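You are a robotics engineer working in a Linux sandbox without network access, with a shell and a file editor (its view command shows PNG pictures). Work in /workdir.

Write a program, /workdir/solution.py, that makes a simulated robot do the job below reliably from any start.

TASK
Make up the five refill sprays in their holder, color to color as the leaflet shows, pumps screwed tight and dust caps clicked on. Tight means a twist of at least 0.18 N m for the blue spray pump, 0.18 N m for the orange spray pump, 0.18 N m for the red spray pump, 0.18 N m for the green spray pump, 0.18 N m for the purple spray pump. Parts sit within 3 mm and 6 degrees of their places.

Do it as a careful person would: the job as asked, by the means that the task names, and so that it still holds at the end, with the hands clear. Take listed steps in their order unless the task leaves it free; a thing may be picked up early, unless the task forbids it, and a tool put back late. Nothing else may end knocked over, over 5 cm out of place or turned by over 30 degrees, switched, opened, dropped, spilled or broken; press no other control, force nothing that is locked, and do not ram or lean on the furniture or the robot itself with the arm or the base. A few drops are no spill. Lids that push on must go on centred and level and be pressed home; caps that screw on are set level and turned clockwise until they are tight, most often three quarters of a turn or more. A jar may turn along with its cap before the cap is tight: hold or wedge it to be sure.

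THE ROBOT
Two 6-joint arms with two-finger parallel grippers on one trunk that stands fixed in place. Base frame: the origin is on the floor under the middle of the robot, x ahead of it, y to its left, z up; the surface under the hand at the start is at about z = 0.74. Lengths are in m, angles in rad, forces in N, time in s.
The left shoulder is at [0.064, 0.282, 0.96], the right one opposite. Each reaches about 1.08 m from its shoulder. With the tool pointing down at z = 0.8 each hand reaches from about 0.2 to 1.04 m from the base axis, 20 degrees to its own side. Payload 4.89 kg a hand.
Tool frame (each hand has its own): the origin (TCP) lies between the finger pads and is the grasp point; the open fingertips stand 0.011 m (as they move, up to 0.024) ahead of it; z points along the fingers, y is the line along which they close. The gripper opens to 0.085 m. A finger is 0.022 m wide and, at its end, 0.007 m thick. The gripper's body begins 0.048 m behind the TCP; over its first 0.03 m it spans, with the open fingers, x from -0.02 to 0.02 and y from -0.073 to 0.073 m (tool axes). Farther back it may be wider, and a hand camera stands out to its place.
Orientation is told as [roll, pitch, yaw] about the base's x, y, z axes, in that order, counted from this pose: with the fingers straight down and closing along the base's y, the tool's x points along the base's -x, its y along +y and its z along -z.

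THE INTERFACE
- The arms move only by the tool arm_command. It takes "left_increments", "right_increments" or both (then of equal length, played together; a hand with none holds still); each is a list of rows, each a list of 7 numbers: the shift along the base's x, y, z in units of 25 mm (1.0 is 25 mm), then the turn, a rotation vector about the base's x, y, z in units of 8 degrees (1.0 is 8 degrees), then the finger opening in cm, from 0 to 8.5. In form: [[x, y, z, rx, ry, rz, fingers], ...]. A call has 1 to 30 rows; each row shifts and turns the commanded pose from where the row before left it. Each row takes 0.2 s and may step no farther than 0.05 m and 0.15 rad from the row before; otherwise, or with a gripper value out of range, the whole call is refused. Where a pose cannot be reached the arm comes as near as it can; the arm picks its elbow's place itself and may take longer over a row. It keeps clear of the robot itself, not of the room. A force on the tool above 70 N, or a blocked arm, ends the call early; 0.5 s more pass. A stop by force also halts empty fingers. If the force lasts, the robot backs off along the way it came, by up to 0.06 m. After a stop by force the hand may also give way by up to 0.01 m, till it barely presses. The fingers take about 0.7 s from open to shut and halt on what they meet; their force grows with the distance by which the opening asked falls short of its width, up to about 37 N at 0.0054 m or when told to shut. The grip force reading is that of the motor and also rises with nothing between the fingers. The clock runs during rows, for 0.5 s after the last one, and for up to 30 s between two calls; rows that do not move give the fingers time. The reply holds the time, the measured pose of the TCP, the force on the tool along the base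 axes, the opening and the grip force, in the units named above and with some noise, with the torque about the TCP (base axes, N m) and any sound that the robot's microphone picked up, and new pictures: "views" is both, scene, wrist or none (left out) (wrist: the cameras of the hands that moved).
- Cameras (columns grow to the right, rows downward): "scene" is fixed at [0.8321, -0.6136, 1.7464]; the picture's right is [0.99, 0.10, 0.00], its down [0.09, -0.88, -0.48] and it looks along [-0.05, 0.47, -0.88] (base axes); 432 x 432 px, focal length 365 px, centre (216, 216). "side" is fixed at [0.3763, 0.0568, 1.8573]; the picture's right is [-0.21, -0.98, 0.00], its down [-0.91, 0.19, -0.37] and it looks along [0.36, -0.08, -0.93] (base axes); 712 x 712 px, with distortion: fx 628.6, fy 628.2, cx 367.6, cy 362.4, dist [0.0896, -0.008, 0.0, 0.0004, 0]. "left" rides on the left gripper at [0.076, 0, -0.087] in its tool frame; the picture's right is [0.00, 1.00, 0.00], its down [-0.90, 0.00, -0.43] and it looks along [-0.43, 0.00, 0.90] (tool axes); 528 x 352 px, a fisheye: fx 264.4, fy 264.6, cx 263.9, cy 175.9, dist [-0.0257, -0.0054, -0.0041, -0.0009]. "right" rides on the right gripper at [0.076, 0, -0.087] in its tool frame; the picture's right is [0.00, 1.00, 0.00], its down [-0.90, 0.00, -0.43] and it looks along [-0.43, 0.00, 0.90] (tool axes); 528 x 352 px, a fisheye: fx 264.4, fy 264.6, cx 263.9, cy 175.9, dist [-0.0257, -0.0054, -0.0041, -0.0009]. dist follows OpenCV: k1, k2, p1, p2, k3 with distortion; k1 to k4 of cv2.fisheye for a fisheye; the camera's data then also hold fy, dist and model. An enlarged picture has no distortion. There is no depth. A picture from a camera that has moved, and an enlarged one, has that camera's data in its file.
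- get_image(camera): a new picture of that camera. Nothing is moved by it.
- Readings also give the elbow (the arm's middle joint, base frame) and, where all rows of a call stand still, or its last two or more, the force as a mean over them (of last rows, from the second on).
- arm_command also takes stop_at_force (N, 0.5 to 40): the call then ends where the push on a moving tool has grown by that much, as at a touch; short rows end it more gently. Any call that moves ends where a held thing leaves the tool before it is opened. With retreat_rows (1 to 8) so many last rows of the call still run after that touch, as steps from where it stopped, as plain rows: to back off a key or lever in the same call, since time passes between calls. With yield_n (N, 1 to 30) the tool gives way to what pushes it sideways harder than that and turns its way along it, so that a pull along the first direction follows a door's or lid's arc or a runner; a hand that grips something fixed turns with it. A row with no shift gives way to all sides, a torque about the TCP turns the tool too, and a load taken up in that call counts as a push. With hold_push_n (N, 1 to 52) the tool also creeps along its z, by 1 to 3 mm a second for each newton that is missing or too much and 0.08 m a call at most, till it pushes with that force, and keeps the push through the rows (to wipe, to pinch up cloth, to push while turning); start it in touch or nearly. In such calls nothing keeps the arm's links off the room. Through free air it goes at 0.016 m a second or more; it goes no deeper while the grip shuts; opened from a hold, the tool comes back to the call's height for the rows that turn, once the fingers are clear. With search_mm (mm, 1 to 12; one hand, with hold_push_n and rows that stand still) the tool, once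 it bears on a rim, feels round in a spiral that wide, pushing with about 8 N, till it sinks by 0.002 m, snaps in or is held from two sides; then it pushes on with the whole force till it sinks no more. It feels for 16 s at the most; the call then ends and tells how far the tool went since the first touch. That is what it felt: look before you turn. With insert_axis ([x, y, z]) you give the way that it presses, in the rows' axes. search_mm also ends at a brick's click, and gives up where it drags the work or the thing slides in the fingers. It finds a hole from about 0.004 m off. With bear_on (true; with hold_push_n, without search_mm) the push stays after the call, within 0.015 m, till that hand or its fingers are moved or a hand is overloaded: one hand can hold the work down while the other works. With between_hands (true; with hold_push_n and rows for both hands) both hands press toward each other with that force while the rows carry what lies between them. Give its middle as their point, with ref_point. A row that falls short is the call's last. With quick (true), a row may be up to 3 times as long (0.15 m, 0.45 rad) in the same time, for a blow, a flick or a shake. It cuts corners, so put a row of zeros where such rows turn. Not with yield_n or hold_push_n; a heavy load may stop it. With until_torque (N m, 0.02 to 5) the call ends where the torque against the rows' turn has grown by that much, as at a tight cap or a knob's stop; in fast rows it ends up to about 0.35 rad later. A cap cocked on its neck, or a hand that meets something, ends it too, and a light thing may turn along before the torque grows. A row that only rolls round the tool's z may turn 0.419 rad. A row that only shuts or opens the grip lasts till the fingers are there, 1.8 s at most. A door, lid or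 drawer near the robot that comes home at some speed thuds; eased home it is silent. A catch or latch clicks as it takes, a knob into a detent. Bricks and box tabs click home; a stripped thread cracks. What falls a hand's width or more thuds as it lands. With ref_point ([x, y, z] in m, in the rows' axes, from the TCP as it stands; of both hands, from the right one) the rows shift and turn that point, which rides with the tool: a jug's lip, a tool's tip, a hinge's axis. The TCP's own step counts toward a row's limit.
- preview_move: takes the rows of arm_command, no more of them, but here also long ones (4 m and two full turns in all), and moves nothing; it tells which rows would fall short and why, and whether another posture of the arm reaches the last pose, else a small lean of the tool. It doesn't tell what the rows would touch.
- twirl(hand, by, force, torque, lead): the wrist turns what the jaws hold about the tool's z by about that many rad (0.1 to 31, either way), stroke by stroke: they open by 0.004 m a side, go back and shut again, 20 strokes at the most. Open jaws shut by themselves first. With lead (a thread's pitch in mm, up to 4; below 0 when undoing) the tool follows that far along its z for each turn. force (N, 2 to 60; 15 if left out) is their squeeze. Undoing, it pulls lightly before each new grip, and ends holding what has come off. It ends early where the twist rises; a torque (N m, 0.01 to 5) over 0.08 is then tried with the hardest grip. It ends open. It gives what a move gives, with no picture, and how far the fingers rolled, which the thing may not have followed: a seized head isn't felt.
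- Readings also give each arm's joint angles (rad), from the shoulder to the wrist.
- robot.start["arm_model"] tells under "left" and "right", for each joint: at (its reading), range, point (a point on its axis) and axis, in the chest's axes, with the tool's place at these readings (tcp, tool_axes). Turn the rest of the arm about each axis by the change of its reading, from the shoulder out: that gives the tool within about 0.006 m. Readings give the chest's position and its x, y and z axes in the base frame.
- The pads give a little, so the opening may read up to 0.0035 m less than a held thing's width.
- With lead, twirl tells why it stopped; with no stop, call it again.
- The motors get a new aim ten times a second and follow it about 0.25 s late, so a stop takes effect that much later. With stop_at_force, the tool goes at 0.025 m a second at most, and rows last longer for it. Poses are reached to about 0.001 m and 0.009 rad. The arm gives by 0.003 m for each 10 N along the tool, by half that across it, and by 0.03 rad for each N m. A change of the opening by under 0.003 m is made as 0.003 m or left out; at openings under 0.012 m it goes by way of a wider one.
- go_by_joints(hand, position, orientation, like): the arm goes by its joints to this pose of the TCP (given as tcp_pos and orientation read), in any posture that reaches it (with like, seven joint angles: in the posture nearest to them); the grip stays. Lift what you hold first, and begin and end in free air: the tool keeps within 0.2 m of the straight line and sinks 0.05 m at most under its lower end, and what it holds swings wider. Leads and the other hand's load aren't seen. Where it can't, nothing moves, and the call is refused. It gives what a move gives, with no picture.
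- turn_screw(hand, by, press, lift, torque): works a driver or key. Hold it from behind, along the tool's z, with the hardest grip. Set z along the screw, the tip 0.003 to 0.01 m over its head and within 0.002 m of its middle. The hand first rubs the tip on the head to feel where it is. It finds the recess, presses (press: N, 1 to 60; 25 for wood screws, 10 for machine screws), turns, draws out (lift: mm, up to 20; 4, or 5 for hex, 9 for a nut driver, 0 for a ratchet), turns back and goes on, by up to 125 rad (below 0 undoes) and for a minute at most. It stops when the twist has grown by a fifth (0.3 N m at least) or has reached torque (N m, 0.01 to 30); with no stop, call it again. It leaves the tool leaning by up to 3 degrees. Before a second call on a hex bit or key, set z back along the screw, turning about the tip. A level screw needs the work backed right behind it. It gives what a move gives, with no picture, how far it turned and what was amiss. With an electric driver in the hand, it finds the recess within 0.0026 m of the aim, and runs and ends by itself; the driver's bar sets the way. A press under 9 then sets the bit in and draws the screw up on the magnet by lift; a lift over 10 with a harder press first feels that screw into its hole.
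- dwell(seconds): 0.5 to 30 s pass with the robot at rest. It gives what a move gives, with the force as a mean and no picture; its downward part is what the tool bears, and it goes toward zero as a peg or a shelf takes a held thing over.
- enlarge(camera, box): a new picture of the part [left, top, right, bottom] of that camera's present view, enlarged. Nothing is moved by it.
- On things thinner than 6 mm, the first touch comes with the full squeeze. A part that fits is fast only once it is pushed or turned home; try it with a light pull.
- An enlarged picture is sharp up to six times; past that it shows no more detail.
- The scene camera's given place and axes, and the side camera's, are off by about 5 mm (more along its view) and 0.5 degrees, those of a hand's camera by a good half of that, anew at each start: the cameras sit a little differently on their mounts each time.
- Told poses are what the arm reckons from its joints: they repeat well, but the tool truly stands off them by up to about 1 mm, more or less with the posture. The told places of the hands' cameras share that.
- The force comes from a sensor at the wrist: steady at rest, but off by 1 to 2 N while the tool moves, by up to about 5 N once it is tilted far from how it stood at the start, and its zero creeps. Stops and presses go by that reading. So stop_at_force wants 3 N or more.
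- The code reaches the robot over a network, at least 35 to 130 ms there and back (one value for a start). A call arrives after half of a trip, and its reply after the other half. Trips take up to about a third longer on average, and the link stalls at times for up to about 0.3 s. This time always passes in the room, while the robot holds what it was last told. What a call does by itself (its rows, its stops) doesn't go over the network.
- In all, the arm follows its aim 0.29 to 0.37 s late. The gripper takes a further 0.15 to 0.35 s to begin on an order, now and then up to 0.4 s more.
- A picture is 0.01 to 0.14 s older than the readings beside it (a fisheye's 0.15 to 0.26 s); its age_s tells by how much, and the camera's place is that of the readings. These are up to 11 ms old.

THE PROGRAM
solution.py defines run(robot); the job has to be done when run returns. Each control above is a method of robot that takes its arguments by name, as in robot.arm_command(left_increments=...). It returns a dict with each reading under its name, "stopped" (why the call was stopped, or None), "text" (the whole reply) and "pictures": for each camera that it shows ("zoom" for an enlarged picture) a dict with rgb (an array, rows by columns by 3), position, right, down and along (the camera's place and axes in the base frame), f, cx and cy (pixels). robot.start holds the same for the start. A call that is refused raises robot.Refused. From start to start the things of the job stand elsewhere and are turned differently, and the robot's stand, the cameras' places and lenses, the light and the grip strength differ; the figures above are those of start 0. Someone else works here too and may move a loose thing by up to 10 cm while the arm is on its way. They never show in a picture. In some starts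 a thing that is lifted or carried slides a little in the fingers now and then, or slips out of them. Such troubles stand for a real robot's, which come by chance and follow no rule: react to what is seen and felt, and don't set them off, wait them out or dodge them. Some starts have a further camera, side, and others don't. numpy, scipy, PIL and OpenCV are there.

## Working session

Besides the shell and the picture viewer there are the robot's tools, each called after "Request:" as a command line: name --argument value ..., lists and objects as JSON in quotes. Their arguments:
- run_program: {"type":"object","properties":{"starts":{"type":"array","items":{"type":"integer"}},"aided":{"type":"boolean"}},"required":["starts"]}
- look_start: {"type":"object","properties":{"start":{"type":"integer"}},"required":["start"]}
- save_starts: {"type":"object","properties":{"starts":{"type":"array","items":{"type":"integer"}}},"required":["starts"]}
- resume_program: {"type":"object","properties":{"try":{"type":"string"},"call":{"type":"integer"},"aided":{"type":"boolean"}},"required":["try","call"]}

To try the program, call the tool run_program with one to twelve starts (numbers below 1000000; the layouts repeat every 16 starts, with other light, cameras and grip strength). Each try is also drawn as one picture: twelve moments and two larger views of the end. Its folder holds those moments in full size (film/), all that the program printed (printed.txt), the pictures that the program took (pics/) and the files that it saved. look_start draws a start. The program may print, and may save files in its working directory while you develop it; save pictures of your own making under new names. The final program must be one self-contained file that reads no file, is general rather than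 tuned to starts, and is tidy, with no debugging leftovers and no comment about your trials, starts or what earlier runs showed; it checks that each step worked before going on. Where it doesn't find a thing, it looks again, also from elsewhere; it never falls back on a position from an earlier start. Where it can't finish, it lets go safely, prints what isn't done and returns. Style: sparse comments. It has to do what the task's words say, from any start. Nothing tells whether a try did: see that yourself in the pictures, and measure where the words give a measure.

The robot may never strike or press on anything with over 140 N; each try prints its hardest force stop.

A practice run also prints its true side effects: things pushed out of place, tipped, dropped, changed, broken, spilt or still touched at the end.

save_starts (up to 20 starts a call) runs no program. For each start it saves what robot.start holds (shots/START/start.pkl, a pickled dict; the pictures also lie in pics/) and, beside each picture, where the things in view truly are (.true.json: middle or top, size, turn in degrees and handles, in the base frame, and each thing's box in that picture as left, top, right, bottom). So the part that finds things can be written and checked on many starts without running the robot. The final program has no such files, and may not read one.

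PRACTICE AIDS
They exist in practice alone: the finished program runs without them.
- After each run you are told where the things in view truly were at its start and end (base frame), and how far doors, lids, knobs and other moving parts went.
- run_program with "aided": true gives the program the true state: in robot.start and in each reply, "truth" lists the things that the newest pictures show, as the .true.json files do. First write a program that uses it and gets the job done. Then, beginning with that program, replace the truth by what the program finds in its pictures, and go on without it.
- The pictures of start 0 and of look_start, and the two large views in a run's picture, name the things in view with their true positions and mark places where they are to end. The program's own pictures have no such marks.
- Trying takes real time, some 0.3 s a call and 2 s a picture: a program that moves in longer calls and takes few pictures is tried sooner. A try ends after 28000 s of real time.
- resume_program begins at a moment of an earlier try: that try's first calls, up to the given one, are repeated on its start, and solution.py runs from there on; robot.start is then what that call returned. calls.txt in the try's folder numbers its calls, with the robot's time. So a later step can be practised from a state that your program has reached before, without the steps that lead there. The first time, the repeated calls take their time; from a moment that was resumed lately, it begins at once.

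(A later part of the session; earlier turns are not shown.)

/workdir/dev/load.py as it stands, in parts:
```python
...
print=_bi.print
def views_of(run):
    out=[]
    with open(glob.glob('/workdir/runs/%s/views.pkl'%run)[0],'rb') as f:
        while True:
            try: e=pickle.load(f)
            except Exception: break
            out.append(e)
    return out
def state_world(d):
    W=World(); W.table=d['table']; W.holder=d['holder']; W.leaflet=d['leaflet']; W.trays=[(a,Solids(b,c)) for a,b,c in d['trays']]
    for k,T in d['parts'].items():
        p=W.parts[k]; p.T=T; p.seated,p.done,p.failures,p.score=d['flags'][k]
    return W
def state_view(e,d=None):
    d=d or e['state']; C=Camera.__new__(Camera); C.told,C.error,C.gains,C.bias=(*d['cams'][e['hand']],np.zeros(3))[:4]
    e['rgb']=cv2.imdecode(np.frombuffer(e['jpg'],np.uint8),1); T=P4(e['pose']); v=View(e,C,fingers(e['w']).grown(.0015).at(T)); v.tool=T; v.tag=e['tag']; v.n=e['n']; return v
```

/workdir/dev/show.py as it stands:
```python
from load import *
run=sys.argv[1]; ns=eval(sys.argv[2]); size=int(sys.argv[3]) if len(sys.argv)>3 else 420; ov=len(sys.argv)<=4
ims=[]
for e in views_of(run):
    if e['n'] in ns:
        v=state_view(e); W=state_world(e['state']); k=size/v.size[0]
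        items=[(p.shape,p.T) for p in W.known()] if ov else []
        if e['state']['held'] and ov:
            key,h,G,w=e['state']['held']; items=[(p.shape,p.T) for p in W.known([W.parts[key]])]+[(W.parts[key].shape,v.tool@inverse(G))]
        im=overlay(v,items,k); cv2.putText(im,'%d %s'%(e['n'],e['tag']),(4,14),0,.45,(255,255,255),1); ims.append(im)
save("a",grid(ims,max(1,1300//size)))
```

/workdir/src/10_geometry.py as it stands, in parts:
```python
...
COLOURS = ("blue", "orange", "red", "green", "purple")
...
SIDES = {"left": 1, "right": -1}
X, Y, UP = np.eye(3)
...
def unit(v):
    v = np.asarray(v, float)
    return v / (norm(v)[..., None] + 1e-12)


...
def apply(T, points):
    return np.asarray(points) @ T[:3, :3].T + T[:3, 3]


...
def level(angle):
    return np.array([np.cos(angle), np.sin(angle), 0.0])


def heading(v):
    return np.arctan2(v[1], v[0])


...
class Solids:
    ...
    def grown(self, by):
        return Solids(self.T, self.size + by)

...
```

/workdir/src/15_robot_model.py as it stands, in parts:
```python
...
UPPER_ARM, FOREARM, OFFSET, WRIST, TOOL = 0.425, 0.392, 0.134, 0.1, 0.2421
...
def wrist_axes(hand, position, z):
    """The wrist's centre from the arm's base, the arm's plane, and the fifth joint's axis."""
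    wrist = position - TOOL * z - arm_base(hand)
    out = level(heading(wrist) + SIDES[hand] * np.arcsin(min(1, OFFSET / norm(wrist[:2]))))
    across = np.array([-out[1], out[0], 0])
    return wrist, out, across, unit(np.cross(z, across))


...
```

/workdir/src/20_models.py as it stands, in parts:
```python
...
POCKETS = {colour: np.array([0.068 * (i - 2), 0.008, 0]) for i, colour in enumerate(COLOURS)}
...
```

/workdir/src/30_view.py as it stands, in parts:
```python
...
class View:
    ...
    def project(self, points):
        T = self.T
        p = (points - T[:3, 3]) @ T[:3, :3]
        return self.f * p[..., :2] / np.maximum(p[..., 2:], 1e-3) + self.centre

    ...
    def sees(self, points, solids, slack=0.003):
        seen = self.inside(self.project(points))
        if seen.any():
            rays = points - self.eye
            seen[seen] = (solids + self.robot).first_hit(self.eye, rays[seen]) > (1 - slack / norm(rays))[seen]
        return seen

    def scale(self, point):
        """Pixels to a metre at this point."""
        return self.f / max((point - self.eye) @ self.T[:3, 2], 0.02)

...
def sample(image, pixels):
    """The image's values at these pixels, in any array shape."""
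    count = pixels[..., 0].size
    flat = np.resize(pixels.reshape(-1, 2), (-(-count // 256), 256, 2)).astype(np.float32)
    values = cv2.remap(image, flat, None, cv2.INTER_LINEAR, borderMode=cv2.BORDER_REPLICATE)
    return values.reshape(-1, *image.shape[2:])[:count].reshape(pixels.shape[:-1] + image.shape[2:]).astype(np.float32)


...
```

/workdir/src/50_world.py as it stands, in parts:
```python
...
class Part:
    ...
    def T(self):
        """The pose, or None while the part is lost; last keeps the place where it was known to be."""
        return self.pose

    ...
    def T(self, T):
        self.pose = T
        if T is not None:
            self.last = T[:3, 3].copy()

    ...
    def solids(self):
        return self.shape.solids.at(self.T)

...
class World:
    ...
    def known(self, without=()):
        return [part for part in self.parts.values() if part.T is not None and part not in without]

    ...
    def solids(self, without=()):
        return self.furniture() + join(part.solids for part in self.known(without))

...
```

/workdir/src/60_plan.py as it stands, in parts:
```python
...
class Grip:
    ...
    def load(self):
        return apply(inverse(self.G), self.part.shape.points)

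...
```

```bash
cd /workdir; export OMP_NUM_THREADS=1 OPENBLAS_NUM_THREADS=1; grep -n "" runs/015_start10/dbg.txt | awk -F: '$1>0' | grep -n -A200 "===== green cap 0" | cut -c1-220 | head -120; python dev/show.py 015_start10 "list(range(655,730))" 260 x
```

```text
287:287:[640 1821s] ===== green cap 0
288-288:[644 1830s]    part green cap [ 0.675 -0.43   0.755] axis [-0.  0.  1.] 0.821
289-289:[644 1830s] grip green cap right aside False slant 14.803 width 0.027 1
290-290:[647 1838s] follow green cap [ 0.123  0.284 -0.106] 0.886 0.996
291-291:[649 1842s] follow green cap [-0.027 -0.13   0.057] 0.884 1.992
292-292:[652 1849s]   reply r [0.7355, -0.2264, 0.9402] F [0.1, 0.0, 0.0] w 0.000 {'stopped': 'stopped in row 13 (right hand): the held thing left the tool', 'heard': 'thud'}
293-293:[652 1849s] PRINT the part has slipped out of the right hand
294-294:[654 1850s] PRINT the green cap has slipped in the fingers
295-295:[657 1856s] ===== green cap 1
296-296:[663 1864s]    part green cap [ 0.72  -0.246  0.758] axis [ 0.07  1.   -0.01] 0.787
297-297:[669 1875s]    part green cap [ 0.72  -0.245  0.757] axis [0.11 0.99 0.03] 0.810
298-298:[669 1875s] grip green cap right aside True slant 88.393 width 0.027 1
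299-299:[672 1883s] follow green cap [ 0.351 -0.073  0.035] 0.821 0.996
300-300:[674 1887s] follow green cap [0.086 0.091 0.022] 0.812 1.992
301-301:[677 1891s] inhand green cap loose [ 0.37 -0.22 -0.96] -2.1deg final [-0.17 -0.13 -0.26] 0.0deg slid 0.70 0.462
302-302:[679 1897s] inhand green cap loose [ 0.6   0.1  -0.81] -2.3deg final [ 0.05  0.15 -0.2 ] 0.1deg slid 0.45 0.590
303-303:[683 1906s] ===== green cap 1
304-304:[689 1917s]    part green cap [ 0.557 -0.024  0.754] axis [-1.   -0.01  0.02] 0.832
305-305:[689 1917s] grip green cap right aside False slant 29.055 width 0.027 1
306-306:[692 1921s] follow green cap [0.187 0.089 0.081] 0.863 0.996
307-307:[694 1925s] follow green cap [-0.103  0.022  0.003] 0.810 1.992
308-308:[698 1935s] inhand green cap loose [ 0.11 -0.04  2.39] 4.6deg final [ 0.11 -0.04  2.39] 4.6deg slid 1.76 0.884
309-309:[699 1935s] holder [ 0.596 -0.331 -0.304] [-0.  0. -0.] 0.775 True
310-310:[699 1935s] bottle [ 0.541 -0.266  0.003] 0.731
311-311:[701 1937s] inhand green cap loose [-0.77 -0.02  0.52] 0.1deg final [-0.32 -0.   -0.06] 0.1deg slid 0.38 0.885
312-312:[701 1937s] bottle [0. 0. 0.] 0.000
313-313:[705 1944s] down green cap short by [ 0.4  0.1 21.3]
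314-314:[706 1961s]   reply r [0.8309, 0.0296, 0.9187] F [-1.1, 0.1, 5.1] w 0.026 {'the right tool went since the first touch': '[0.0003, 0.001, 0.0]'}
315-315:[707 1962s] searched green cap short by [ 0.9  1.  21.3]
316-316:[708 1964s] PRINT the green cap did not go in
317-317:[710 1966s] inhand green cap loose [0.23 0.09 0.68] -0.1deg final [0.39 0.09 0.35] -0.0deg slid 0.69 0.867
318-318:[712 1972s] inhand green cap loose [-0.81  0.06  0.54] -0.1deg final [-0.3   0.05 -0.09] 0.0deg slid 0.44 0.902
319-319:[716 1981s] ===== green cap 2
320-320:[722 1994s]    part green cap [ 0.554 -0.025  0.756] axis [ 0.02 -0.01  1.  ] 0.788
321-321:[722 1994s] grip green cap right aside False slant 0.704 width 0.027 1
322-322:[725 2000s] follow green cap [ 0.168 -0.2   -0.028] 0.766 0.994
323-323:[727 2004s] follow green cap [ 0.089 -0.06  -0.012] 0.778 1.987
324-324:[729 2008s] PRINT there is no room to fit the green cap
325-325:[731 2010s] inhand green cap loose [-0.8  -0.21  1.32] 2.9deg final [ 0.17 -0.21  0.26] -0.0deg slid 0.64 0.743
326-326:[733 2012s] inhand green cap loose [-0.98 -0.11  0.52] 1.1deg final [-0.34 -0.1  -0.14] -0.1deg slid 0.70 0.740
327-327:[737 2020s] ===== purple cap 0
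328-328:[742 2036s]    part purple cap [0.575 0.119 0.754] axis [ 0.01 -0.    1.  ] 0.903
329-329:[742 2036s] grip purple cap left aside False slant 0.760 width 0.027 1
330-330:[745 2042s] follow purple cap [ 0.102 -0.341  0.039] 0.886 0.995
331-331:[747 2046s] follow purple cap [ 0.04  -0.063 -0.029] 0.890 1.990
332-332:[751 2055s] inhand purple cap loose [-0.18 -0.27 -0.34] 0.5deg final [-0.27 -0.25 -0.24] 0.2deg slid 0.58 0.949
333-333:[752 2055s] holder [-0.017  0.359 -0.019] [ 0.     0.    -0.003] 0.939 True
334-334:[752 2055s] bottle [-0.378  0.022 -0.005] 0.617
335-335:[754 2057s] inhand purple cap loose [ 0.08 -0.07  0.45] 0.3deg final [ 0.2  -0.08  0.23] 0.1deg slid 0.35 0.970
336-336:[754 2057s] bottle [0.036 0.053 0.001] 0.723
337-337:[758 2065s] down purple cap short by [-0.359 -0.682  1.079]
338-338:[759 2068s]   reply l [0.8585, 0.102, 0.8961] F [2.5, -0.4, 0.7] w 0.026 {'stopped': 'stopped in row 13 (left hand): touch', 'heard': 'snap'}
339-339:[762 2072s] check purple cap [-0.417 -0.716  0.221] 0.291 0.944 0.934
340-340:[762 2072s] ===== green cap 3
341-341:[768 2085s]    part green cap [ 0.557 -0.025  0.755] axis [ 0.01 -0.01  1.  ] 0.755
342-342:[768 2085s] grip green cap left aside False slant 0.942 width 0.027 1
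343-343:[771 2092s] follow green cap [ 0.103 -0.345  0.076] 0.810 0.994
344-344:[773 2096s] follow green cap [-0.028 -0.057  0.036] 0.839 1.988
345-345:[777 2105s] inhand green cap loose [-1.15 -0.08  0.81] 2.9deg final [-1.15 -0.08  0.81] 2.9deg slid 1.05 0.877
346-346:[778 2105s] holder [ 0.155  0.185 -0.071] [-0.     0.     0.001] 0.795 True
347-347:[778 2105s] bottle [-0.544  0.626 -0.005] 0.781
348-348:[780 2107s] inhand green cap loose [ 0.1  -0.18 -0.19] 0.1deg final [-0.01 -0.18 -0.05] 0.0deg slid 0.19 0.868
349-349:[780 2107s] bottle [-0.117 -0.346 -0.   ] 0.981
350-350:[784 2114s] down green cap short by [-0.   0.1 22. ]
351-351:[785 2131s]   reply l [0.8218, 0.0439, 0.9179] F [2.0, -1.8, 6.8] w 0.026 {'the left tool went since the first touch': '[0.0001, 0.0, -0.0001]'}
352-352:[786 2132s] searched green cap short by [-0.   0.1 21.9]
353-353:[787 2134s] PRINT the green cap did not go in
354-354:[789 2135s] inhand green cap loose [-0.01 -0.07 -0.07] 0.2deg final [-0.02 -0.06 -0.05] 0.0deg slid 0.12 0.865
355-355:[791 2141s] inhand green cap loose [-0.27 -0.05  0.11] 0.0deg final [-0.14 -0.05 -0.04] -0.0deg slid 0.17 0.873
356-356:[795 2150s] ===== green cap 4
357-357:[801 2160s]    part green cap [0.556 0.001 0.755] axis [ 0.02 -0.02  1.  ] 0.756
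358-358:[801 2160s] grip green cap left aside False slant 1.228 width 0.027 1
359-359:[804 2167s] follow green cap [-0.082 -0.354  0.056] 0.824 0.994
360-360:[806 2171s] follow green cap [ 0.094 -0.016  0.195] 0.841 1.988
361-361:[810 2180s] inhand green cap loose [-0.64 -0.08  0.61] 3.0deg final [ 0.03 -0.08 -0.09] 0.1deg slid 0.78 0.710
362-362:[811 2180s] holder [-0.046 -0.008  0.1  ] [-0. -0. -0.] 0.801 True
363-363:[811 2180s] bottle [0.405 0.057 0.001] 0.833
364-364:[813 2182s] inhand green cap loose [-0.81 -0.21  0.76] 3.0deg final [-0.05 -0.19 -0.09] 0.0deg slid 0.84 0.663
365-365:[813 2182s] bottle [-0.064 -0.429 -0.002] 0.968
366-366:[817 2188s] down green cap short by [ 0.6 -0.4 23.1]
367-367:[818 2206s]   reply l [0.8251, 0.0422, 0.9183] F [1.8, -0.4, 5.2] w 0.026 {'the left tool went since the first touch': '[-0.0003, -0.0002, 0.0]'}
368-368:[819 2207s] searched green cap short by [-0.3 -0.5 23. ]
369-369:[820 2209s] PRINT the green cap did not go in
370-370:[822 2210s] inhand green cap loose [-0.19  0.05  0.16] 2.5deg final [ 0.16  0.07 -0.05] 0.1deg slid 0.59 0.729
371-371:[824 2216s] inhand green cap loose [-1.05 -0.08  1.17] 2.7deg final [-0.07 -0.1   0.05] -0.0deg slid 0.66 0.726
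372-372:[828 2225s] ===== green cap 5
373-373:[834 2235s]    part green cap [0.557 0.    0.755] axis [ 0.02 -0.01  1.  ] 0.748
374-374:[841 2256s]    part green cap [ 0.556 -0.     0.755] axis [ 0.03 -0.02  1.  ] 0.766
375-375:[841 2256s] grip green cap right aside False slant 0.912 width 0.027 1
376-376:[844 2262s] follow green cap [0.047 0.121 0.007] 0.782 0.995
377-377:[846 2266s] follow green cap [ 0.208 -0.218  0.174] 0.794 1.989
378-378:[848 2270s] PRINT there is no room to fit the green cap
379-379:[850 2272s] inhand green cap loose [-0.82 -0.23  0.89] 2.8deg final [ 0.01 -0.23  0.05] 0.0deg slid 0.67 0.670
380-380:[852 2274s] inhand green cap loose [ 0.29 -0.14 -0.46] -3.0deg final [-0.14 -0.12 -0.01] -0.0deg slid 0.60 0.744
381-381:[856 2282s] ===== green cap 6
382-382:[862 2292s]    part green cap [0.557 0.001 0.756] axis [ 0.02 -0.    1.  ] 0.784
383-383:[862 2292s] grip green cap right aside False slant 0.954 width 0.027 1
384-384:[865 2299s] follow green cap [ 0.505 -0.44  -0.003] 0.795 0.995
385-385:[867 2303s] follow green cap [-0.009  0.078 -0.232] 0.772 1.989
386-386:[869 2307s] PRINT there is no room to fit the green cap
387-387:[871 2309s] inhand green cap loose [-1.01 -0.26  1.03] 2.9deg final [-0.06 -0.27  0.04] -0.0deg slid 0.76 0.736
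388-388:[873 2311s] inhand green cap loose [-0.69 -0.23  1.26] 2.9deg final [ 0.21 -0.23  0.27] -0.0deg slid 0.68 0.733
389-389:[877 2319s] ===== green cap 7
390-390:[883 2330s]    part green cap [0.557 0.001 0.756] axis [ 0.02 -0.01  1.  ] 0.771
391-391:[890 2351s]    part green cap [0.558 0.001 0.755] axis [ 0.02 -0.02  1.  ] 0.749
392-392:[890 2351s] grip green cap right aside False slant 0.858 width 0.027 1
393-393:[894 2364s] follow green cap [0.061 0.162 0.023] 0.771 0.994
394-394:[896 2368s] follow green cap [ 0.087 -0.256  0.031] 0.796 1.988
395-395:[898 2373s] PRINT there is no room to fit the green cap
396-396:[900 2374s] inhand green cap loose [-0.71 -0.2   0.52] 3.0deg final [-0.1  -0.24 -0.09] 0.0deg slid 0.88 0.749
397-397:[902 2376s] inhand green cap loose [-0.6  -0.2   0.42] 3.0deg final [-0.09 -0.26 -0.08] 0.0deg slid 0.85 0.707
398-398:[906 2385s] ===== green cap 8
399-399:[912 2395s]    part green cap [0.556 0.    0.756] axis [ 0.02 -0.    1.  ] 0.780
400-400:[912 2395s] grip green cap right aside False slant 0.845 width 0.027 1
401-401:[915 2402s] follow green cap [ 0.109 -0.297 -0.078] 0.793 0.995
402-402:[917 2406s] follow green cap [ 0.118  0.249 -0.009] 0.787 1.990
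403-403:[919 2410s] PRINT there is no room to fit the green cap
404-404:[921 2411s] inhand green cap loose [-0.87 -0.33  0.62] 1.1deg final [-0.21 -0.29 -0.08] -0.0deg slid 0.64 0.726
405-405:[923 2413s] inhand green cap loose [-0.64 -0.12  1.36] 2.9deg final [ 0.28 -0.14  0.33] -0.0deg slid 0.76 0.749
406-406:[928 2427s] PRINT Not done: green cap
```

View /workdir/v/a.png

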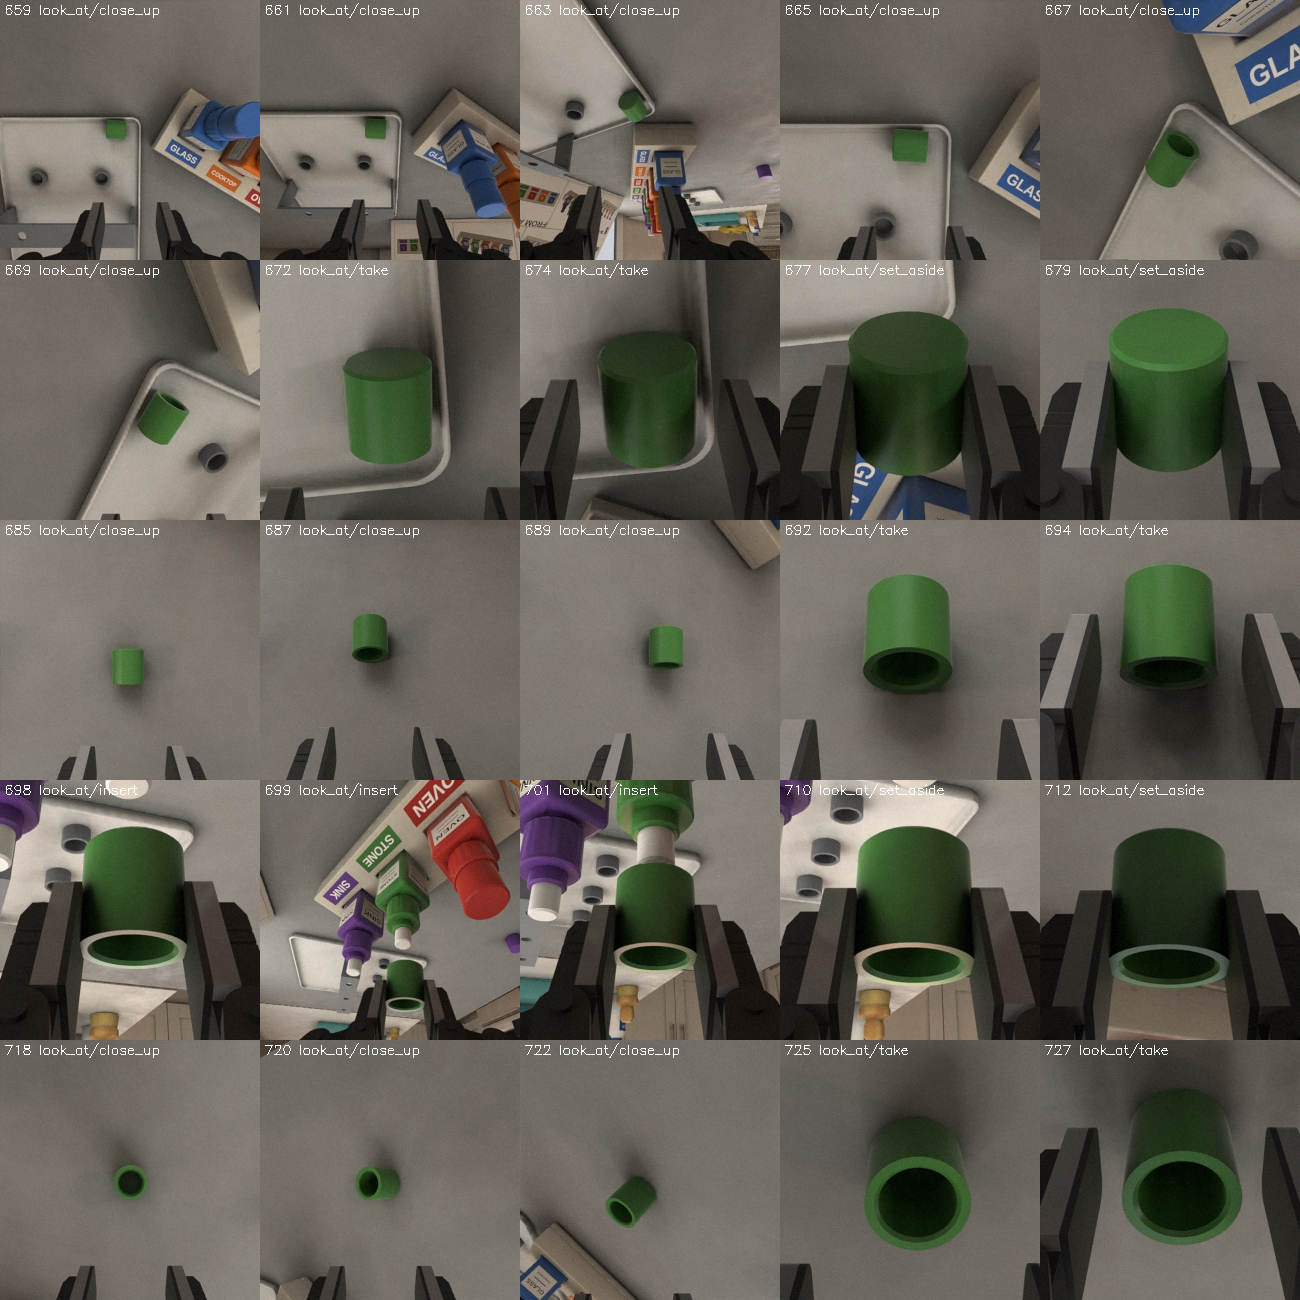

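```bash
cd /workdir; export OMP_NUM_THREADS=1 OPENBLAS_NUM_THREADS=1; cat dev/p1.py | head -40; cat > dev/q1.py <<'E'
from load import *
for s in range(16):
    d=pickle.load(open('dev/w%d.pkl'%s,'rb'))
    H=d['holder'] if isinstance(d,dict) else d[1]
    out=[]
    for c in COLOURS:
        p=apply(H,POCKETS[c]); p[2]=0.87
        m=[]
        for h in SIDES:
            wrist,o,a,ax=wrist_axes(h,p,-UP); e=wrist-WRIST*ax
            m.append(UPPER_ARM+FOREARM-np.hypot(e@o,e[2]))
        out.append('%4.0f'%(1000*max(m)))
    print(s,H[:3,3].round(3),'yaw %.0f'%np.degrees(heading(H[:3,0])),*out, d['table'].ravel().round(3))
E
python dev/q1.py; grep -n "pump" runs/015_start12/dbg.txt | cut -c1-200 | head -40
```

```text
from load import *
import time,multiprocessing as mp
PARK={h:shifted(TOOL_DOWN,p) for h,p in (('left',(.38,.45,1.12)),('right',(.38,-.29,1.12)))}
def loadw(s):
    d=pickle.load(open('/workdir/dev/w%d.pkl'%s,'rb')); W=World(); W.table=d['table']; W.holder=d['holder']; W.leaflet=d['leaflet']; W.trays=[(a,Solids(b,c)) for a,b,c in d['trays']]
    for k,T in d['parts'].items():
        if T is not None and T[2,2]>.99: T=frame(T[:3,3],UP,T[:3,0])
        W.parts[k].T=T
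    return W
def play(W):
    P=Planner(W); o=''; t0=time.time()
    for p in W.parts.values():
        if p.T is None: o+='LOST %s; '%p; continue
        for n in range(5):
            t=time.time()
            try: g,staged=P.pick(p)
            except Trouble as e: o+='TROUBLE %s at %s; '%(e,p.T[:3,3].round(3)); p.T=W.seat(p); p.seated=True; break
            q=g.part; tool=q.T@g.G; sp=P.space(g.hand,[q])
            T=(lambda t:P.aside(g) if t is None else t)(P.staging(g)) if staged else P.fitting(g)
            r=sp.route(g.lift[-1],shifted(T@g.G,(.05 if staged else ENTRIES[q.kind]+.03)*UP),g.width,g.load)
            r0=P.space(g.hand).route(PARK[g.hand],g.start,g.opening)
            if staged or g.slant>.6 and (q.kind!='pump' or g.slant>1.2) or not r or not r0 or time.time()-t>8: 
                o+='%s%s %s b%.0f g%.0f w%.0f room%.1f lift%d%s%s %.0fs; '%('STAGE ' if staged else '',q,g.hand[0],np.degrees(g.slant),np.degrees(tilt(-tool[:3,2])),g.width*1e3,sp.room(tool,g.opening)*1e3,len(g.lift),'' if r else ' NOROUTE','' if r0 else ' NOROUTE0',time.time()-t)
            q.T=T
            if not staged: q.seated=True; break
    return '%.0fs %s'%(time.time()-t0,o)
def one(s): return '%d %s'%(s,play(loadw(s)))
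if __name__=='__main__':
    with mp.Pool(2) as P:
        for o in P.imap(one,eval(sys.argv[1])): print(o,flush=True)
0 [ 0.732 -0.065  0.779] yaw 55  272  214  155   94   82 [ 0.299 -0.714  1.119  0.576]
1 [0.742 0.06  0.78 ] yaw -90  185  162  133  108  141 [ 0.299 -0.615  1.122  0.678]
2 [ 0.801 -0.001  0.779] yaw -92  106   82   54   87  116 [ 0.353 -0.687  1.17   0.627]
3 [ 0.787 -0.046  0.779] yaw -90  107   77   87  115  138 [ 0.35  -0.717  1.17   0.579]
4 [ 0.742 -0.09   0.779] yaw -90  126  115  146  173  194 [ 0.299 -0.768  1.119  0.528]
5 [ 0.743 -0.13   0.78 ] yaw -27  240  204  163  119   71 [ 0.353 -0.771  1.173  0.528]
6 [0.795 0.043 0.779] yaw -92  127  105   79   72  103 [ 0.35  -0.615  1.173  0.678]
7 [ 0.743 -0.041  0.779] yaw -90  148  117  123  153  178 [ 0.305 -0.717  1.119  0.576]
8 [0.742 0.11  0.779] yaw -90  198  179  154  125  117 [ 0.305 -0.567  1.119  0.729]
9 [ 0.795 -0.065  0.78 ] yaw -90   92   60   88  115  136 [ 0.353 -0.717  1.17   0.579]
10 [ 0.797 -0.02   0.779] yaw 59  190  135   77   59   51 [ 0.398 -0.666  1.218  0.636]
11 [0.8   0.019 0.779] yaw -88  123   96   64   75  100 [ 0.353 -0.666  1.167  0.627]
12 [0.795 0.051 0.778] yaw 153  -30   22   90  157  224 [ 0.398 -0.618  1.221  0.675]
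13 [0.74  0.05  0.779] yaw -91  183  159  131  116  149 [ 0.299 -0.615  1.116  0.678]
14 [ 0.779 -0.034  0.779] yaw -87  125   92   88  114  134 [ 0.35  -0.717  1.167  0.579]
15 [0.832 0.047 0.779] yaw -92   91   72   47   39   70 [ 0.404 -0.615  1.221  0.681]
114:[277 544s] ===== blue pump 0
115:[282 558s]    part blue pump [0.974 0.537 0.755] axis [-1.   -0.02 -0.  ] 0.911
116:[282 558s] grip blue pump left aside False slant 52.696 width 0.031 1
117:[285 565s] follow blue pump [ 0.094 -0.072  0.441] 0.912 0.994
118:[287 569s] follow blue pump [ 0.112  0.118 -0.152] 0.893 1.987
119:[292 582s] inhand blue pump loose [ 0.72 -0.22 -0.3 ] -2.6deg final [ 0.72 -0.22 -0.3 ] -2.6deg slid 3.92 0.917
122:[295 584s] inhand blue pump loose [-0.08 -0.02  0.05] -0.0deg final [-0.03  0.02  0.01] 0.0deg slid 0.13 0.896
124:[299 594s] down blue pump short by [-0.716 -0.671  0.505]
125:[302 599s] check blue pump [-0.383 -0.365  0.403] 0.068 0.876 0.978
126:[302 599s] ===== blue pump 0
127:[302 599s] PRINT there is no room over the blue pump
128:[302 599s] ===== blue pump 1
129:[302 599s] PRINT there is no room over the blue pump
130:[302 599s] ===== blue pump 2
131:[302 599s] PRINT there is no room over the blue pump
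132:[302 599s] ===== orange pump 0
133:[306 607s]    part orange pump [0.898 0.235 0.756] axis [-0.93  0.37 -0.03] 0.903
134:[306 607s] grip orange pump left aside True slant 99.319 width 0.031 1
135:[309 618s] follow orange pump [-0.207  0.299  0.15 ] 0.915 0.996
136:[311 622s] follow orange pump [-0.104 -0.168  0.23 ] 0.893 1.992
137:[314 626s] inhand orange pump loose [ 0.86  0.16 -0.37] 0.1deg final [0.34 0.18 0.13] -0.1deg slid 0.74 0.806
138:[316 633s] inhand orange pump loose [ 0.28  0.03 -0.17] 0.2deg final [0.08 0.04 0.  ] 0.0deg slid 0.22 0.752
139:[320 642s] ===== orange pump 0
140:[324 648s]    part orange pump [ 0.547 -0.     0.756] axis [-1. -0. -0.] 0.933
141:[329 664s]    part orange pump [0.547 0.    0.756] axis [-1.   -0.   -0.01] 0.892
142:[329 664s] grip orange pump right aside False slant 45.845 width 0.031 1
143:[332 669s] follow orange pump [-0.042 -0.142  0.026] 0.916 0.994
144:[334 673s] follow orange pump [ 0.229 -0.027 -0.072] 0.923 1.986
145:[339 686s] inhand orange pump loose [-1.4  -0.15  0.46] -0.1deg final [-1.4  -0.15  0.46] -0.1deg slid 1.34 0.939
148:[342 688s] inhand orange pump loose [ 0.24 -0.09 -0.2 ] 0.0deg final [ 0.12 -0.11 -0.08] -0.0deg slid 0.25 0.923
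150:[346 699s] down orange pump short by [ 0.224 -0.544  0.12 ]
151:[349 703s] check orange pump [ 0.666 -0.258  0.241] 0.150 0.913 0.974
152:[349 703s] ===== orange pump 0
159:[364 837s] check orange pump [-0.418  0.981 -0.105] 0.340 0.895 0.968
160:[364 837s] ===== red pump 0
161:[368 844s]    part red pump [0.88  0.384 0.76 ] axis [ 0.99  0.15 -0.  ] 0.904
162:[368 844s] grip red pump left aside True slant 82.684 width 0.031 3
163:[371 854s] follow red pump [-0.874 -0.133 -0.174] 0.924 0.713
164:[373 858s] follow red pump [-0.224 -0.1   -0.167] 0.941 0.914
165:[377 868s] inhand red pump loose [ 0.11 -0.2   0.11] -0.4deg final [ 0.09 -0.14  0.03] -0.1deg slid 0.25 0.534
```

```bash
cd /workdir; export OMP_NUM_THREADS=1 OPENBLAS_NUM_THREADS=1; grep -n twirl runs/015_start12/moves.txt | head -4 | cut -c1-600; sed -n 298,304p runs/015_start12/calls.txt | cut -c1-200; cat dev/ed.py
cat > dev/q2.py <<'E'
from load import *
def ev(view,T,others):
    out=[]
    ring=np.array([level(a) for a in np.arange(12)*np.pi/6])
    for end in (-1,1):
        mid=apply(T,end*0.014*UP)
        facing=end*T[:3,2]@unit(view.eye-mid)
        if facing>0.25:
            inner,rim=(apply(T,end*0.014*UP+r*ring) for r in (0.005,0.012))
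            if view.sees(np.vstack([inner,rim]),others).mean()>0.8:
                a,b=(np.median(sample(view.smooth,view.project(p)).sum(1)) for p in (inner,rim))
                out.append((end,facing,np.log((b+8)/(a+8)),view.scale(mid)))
    return out
R={}
for s in (0,1,3,4,5,6,7,8,9,10,12,13):
    V=views_of('015_start%d'%s)
    for i,e in enumerate(V[:-1]):
        if not any(t in e['tag'] for t in ('close_up','take','survey')): continue
        st=V[i+1]['state'] if 'take' in e['tag'] else next((q['state'] for q in V[i+1:] if 'close_up' not in q['tag'] and 'survey' not in q['tag'] and 'calib' not in q['tag']),None) if 'close_up' in e['tag'] else next(q['state'] for q in V if 'close_up' in q['tag'])
        if st is None or st['holder'] is None: continue
        W=state_world(st); v=state_view(e,st)
        for p in W.known():
            if p.kind=='cap' and not p.seated:
                for end,f,r,sc in ev(v,p.T,W.solids([p]).grown(-.0005)):
                    odd=(s==10 and p.colour=='green' and e['n']>655) or abs(p.T[2,2])<.9
                    if odd: print(s,e['n'],p,'z%.1f'%p.T[2,2],end,'f%.2f r%.2f sc%.0f'%(f,r,sc))
                    else: R.setdefault((p.colour,e['tag'][-6:]),[]).append(r)
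for k,r in sorted(R.items()): print(k,len(r),np.percentile(r,[0,2,50,98,100]).round(2))
E
python dev/q2.py | tail -90
```

```text
239:358 754.3 l [0.8528, 0.0133, 0.8682] [-0.016, -0.005, -0.834] F [1.2, -0.8, 0.8] M [0.11, 0.17, 0.0] w 0.0456 q6 -0.515 {'hand': 'left', 'by': 6.3, 'force': 30, 'torque': 0.25, 'lead': 3.0, 'call': 'twirl'} {'fingers rolled': 6.301, 'strokes': 4}
240:359 786.3 l [0.8526, 0.0138, 0.866] [-0.026, -0.012, -0.848] F [1.0, 0.7, 0.4] M [-0.08, 0.16, 0.01] w 0.0456 q6 -0.534 {'hand': 'left', 'by': 6.3, 'force': 30, 'torque': 0.25, 'lead': 3.0, 'call': 'twirl'} {'fingers rolled': 6.301, 'strokes': 4}
241:360 819.2 l [0.8527, 0.0155, 0.864] [-0.031, -0.005, -0.864] F [-0.5, 0.5, 0.0] M [-0.08, -0.09, 0.01] w 0.0456 q6 -0.552 {'hand': 'left', 'by': 6.3, 'force': 30, 'torque': 0.25, 'lead': 3.0, 'call': 'twirl'} {'fingers rolled': 6.301, 'strokes': 4}
242:361 833.4 l [0.8529, 0.0152, 0.8642] [-0.023, -0.018, -1.117] F [1.0, 0.5, 0.4] M [-0.07, 0.14, -0.01] w 0.046 q6 -0.805 {'hand': 'left', 'by': 6.3, 'force': 30, 'torque': 0.25, 'lead': 3.0, 'call': 'twirl'} {'stopped': 'the twist at the wrist rose to the torque asked for', 'fingers rolled': 0.227, 'strokes': 2}
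298 588.5 s arm_command
299 594.5 s arm_command
300 596.2 s arm_command
301 598.6 s arm_command
302 598.6 s enlarge
303 602.9 s arm_command
304 602.9 s enlarge
def sub(p,a,b,n=1):
    p='/workdir/src/'+p if '/' not in p else p
    s=open(p).read(); assert a in s,(p,a); open(p,'w').write(s.replace(a,b) if n==0 else s.replace(a,b,n))
def between(p,a,b,new):
    p='/workdir/src/'+p if '/' not in p else p
    s=open(p).read(); i=s.index(a); j=s.index(b,i) if b else len(s); open(p,'w').write(s[:i]+new+s[j:])
GE,RM,MO,VI,RO,WO,PL,AR,JO='10_geometry.py 15_robot_model.py 20_models.py 30_view.py 40_room.py 50_world.py 60_plan.py 70_arm.py 80_job.py'.split()
9 766 purple cap z-0.0 1 f0.46 r0.07 sc1740
9 772 purple cap z-0.0 1 f0.41 r0.07 sc2873
9 777 purple cap z-0.0 1 f0.55 r0.05 sc2564
9 779 purple cap z-0.0 1 f0.41 r0.05 sc2837
9 783 purple cap z0.1 1 f0.59 r0.06 sc7517
9 785 purple cap z0.1 1 f0.41 r0.05 sc8461
10 663 green cap z0.0 -1 f0.68 r0.05 sc1741
10 667 green cap z0.0 1 f0.53 r0.72 sc3168
10 672 green cap z-0.0 -1 f0.38 r-0.06 sc6704
10 674 green cap z-0.1 -1 f0.55 r0.02 sc7528
10 687 green cap z0.0 1 f0.48 r0.92 sc2713
10 692 green cap z0.1 1 f0.57 r1.11 sc6757
10 694 green cap z0.0 1 f0.37 r1.31 sc7475
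10 718 green cap z1.0 1 f1.00 r1.16 sc2592
10 720 green cap z1.0 1 f0.77 r1.33 sc2520
10 722 green cap z1.0 1 f0.51 r1.35 sc2825
10 725 green cap z1.0 1 f0.88 r1.81 sc8102
10 727 green cap z1.0 1 f0.75 r1.68 sc9162
10 742 green cap z1.0 1 f0.49 r1.11 sc1803
10 764 green cap z1.0 1 f1.00 r1.24 sc2581
10 766 green cap z1.0 1 f0.77 r1.45 sc2533
10 768 green cap z1.0 1 f0.53 r1.37 sc2785
10 771 green cap z1.0 1 f0.89 r1.51 sc7608
10 773 green cap z1.0 1 f0.77 r1.70 sc8637
10 797 green cap z1.0 1 f1.00 r1.23 sc2579
10 799 green cap z1.0 1 f0.77 r1.28 sc2532
10 801 green cap z1.0 1 f0.54 r1.38 sc2828
10 804 green cap z1.0 1 f0.89 r1.58 sc7683
10 806 green cap z1.0 1 f0.78 r1.70 sc8728
10 830 green cap z1.0 1 f1.00 r1.27 sc2579
10 832 green cap z1.0 1 f0.76 r1.43 sc2517
10 834 green cap z1.0 1 f0.52 r1.36 sc2798
10 837 green cap z1.0 1 f1.00 r1.18 sc2570
10 839 green cap z1.0 1 f0.76 r1.30 sc2502
10 841 green cap z1.0 1 f0.50 r1.33 sc2785
10 844 green cap z1.0 1 f0.88 r1.81 sc7700
10 846 green cap z1.0 1 f0.75 r1.70 sc8672
10 858 green cap z1.0 1 f1.00 r1.19 sc2573
10 860 green cap z1.0 1 f0.77 r1.42 sc2523
10 862 green cap z1.0 1 f0.51 r1.37 sc2780
10 865 green cap z1.0 1 f0.88 r1.67 sc8071
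10 867 green cap z1.0 1 f0.75 r1.61 sc8972
10 879 green cap z1.0 1 f1.00 r1.19 sc2573
10 881 green cap z1.0 1 f0.76 r1.41 sc2502
10 883 green cap z1.0 1 f0.50 r1.38 sc2775
10 886 green cap z1.0 1 f1.00 r1.28 sc2550
10 888 green cap z1.0 1 f0.77 r1.37 sc2523
10 890 green cap z1.0 1 f0.53 r1.33 sc2774
10 894 green cap z1.0 1 f0.88 r1.76 sc7749
10 896 green cap z1.0 1 f0.75 r1.63 sc8632
10 908 green cap z1.0 1 f1.00 r1.17 sc2581
10 910 green cap z1.0 1 f0.77 r1.40 sc2538
10 912 green cap z1.0 1 f0.51 r1.37 sc2776
10 915 green cap z1.0 1 f0.88 r1.63 sc7919
10 917 green cap z1.0 1 f0.75 r1.57 sc8914
('blue', 'o_know') 53 [-0.12 -0.11 -0.04  0.06  0.13]
('blue', 'ose_up') 48 [-0.09 -0.04 -0.01  0.01  0.02]
('blue', 't/take') 22 [-0.11 -0.11 -0.01  0.03  0.05]
('green', 'o_know') 42 [-0.02 -0.02  0.06  0.25  0.31]
('green', 'ose_up') 45 [-0.05 -0.04  0.    0.03  0.04]
('green', 't/take') 26 [-0.1  -0.09 -0.01  0.04  0.04]
('orange', 'o_know') 50 [-0.08 -0.07 -0.01  0.03  0.05]
('orange', 'ose_up') 56 [-0.03 -0.03  0.    0.02  0.03]
('orange', 't/take') 25 [-0.1  -0.1  -0.01  0.01  0.01]
('purple', 'o_know') 54 [-0.07 -0.07 -0.03  0.08  0.18]
('purple', 'ose_up') 51 [-0.16 -0.05 -0.    0.03  0.03]
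('purple', 't/take') 24 [-0.1  -0.09 -0.02  0.02  0.03]
('red', 'o_know') 43 [-0.11 -0.07  0.    0.07  0.08]
('red', 'ose_up') 41 [-0.05 -0.05 -0.01  0.02  0.02]
('red', 't/take') 24 [-0.1  -0.1  -0.03  0.    0.  ]
```

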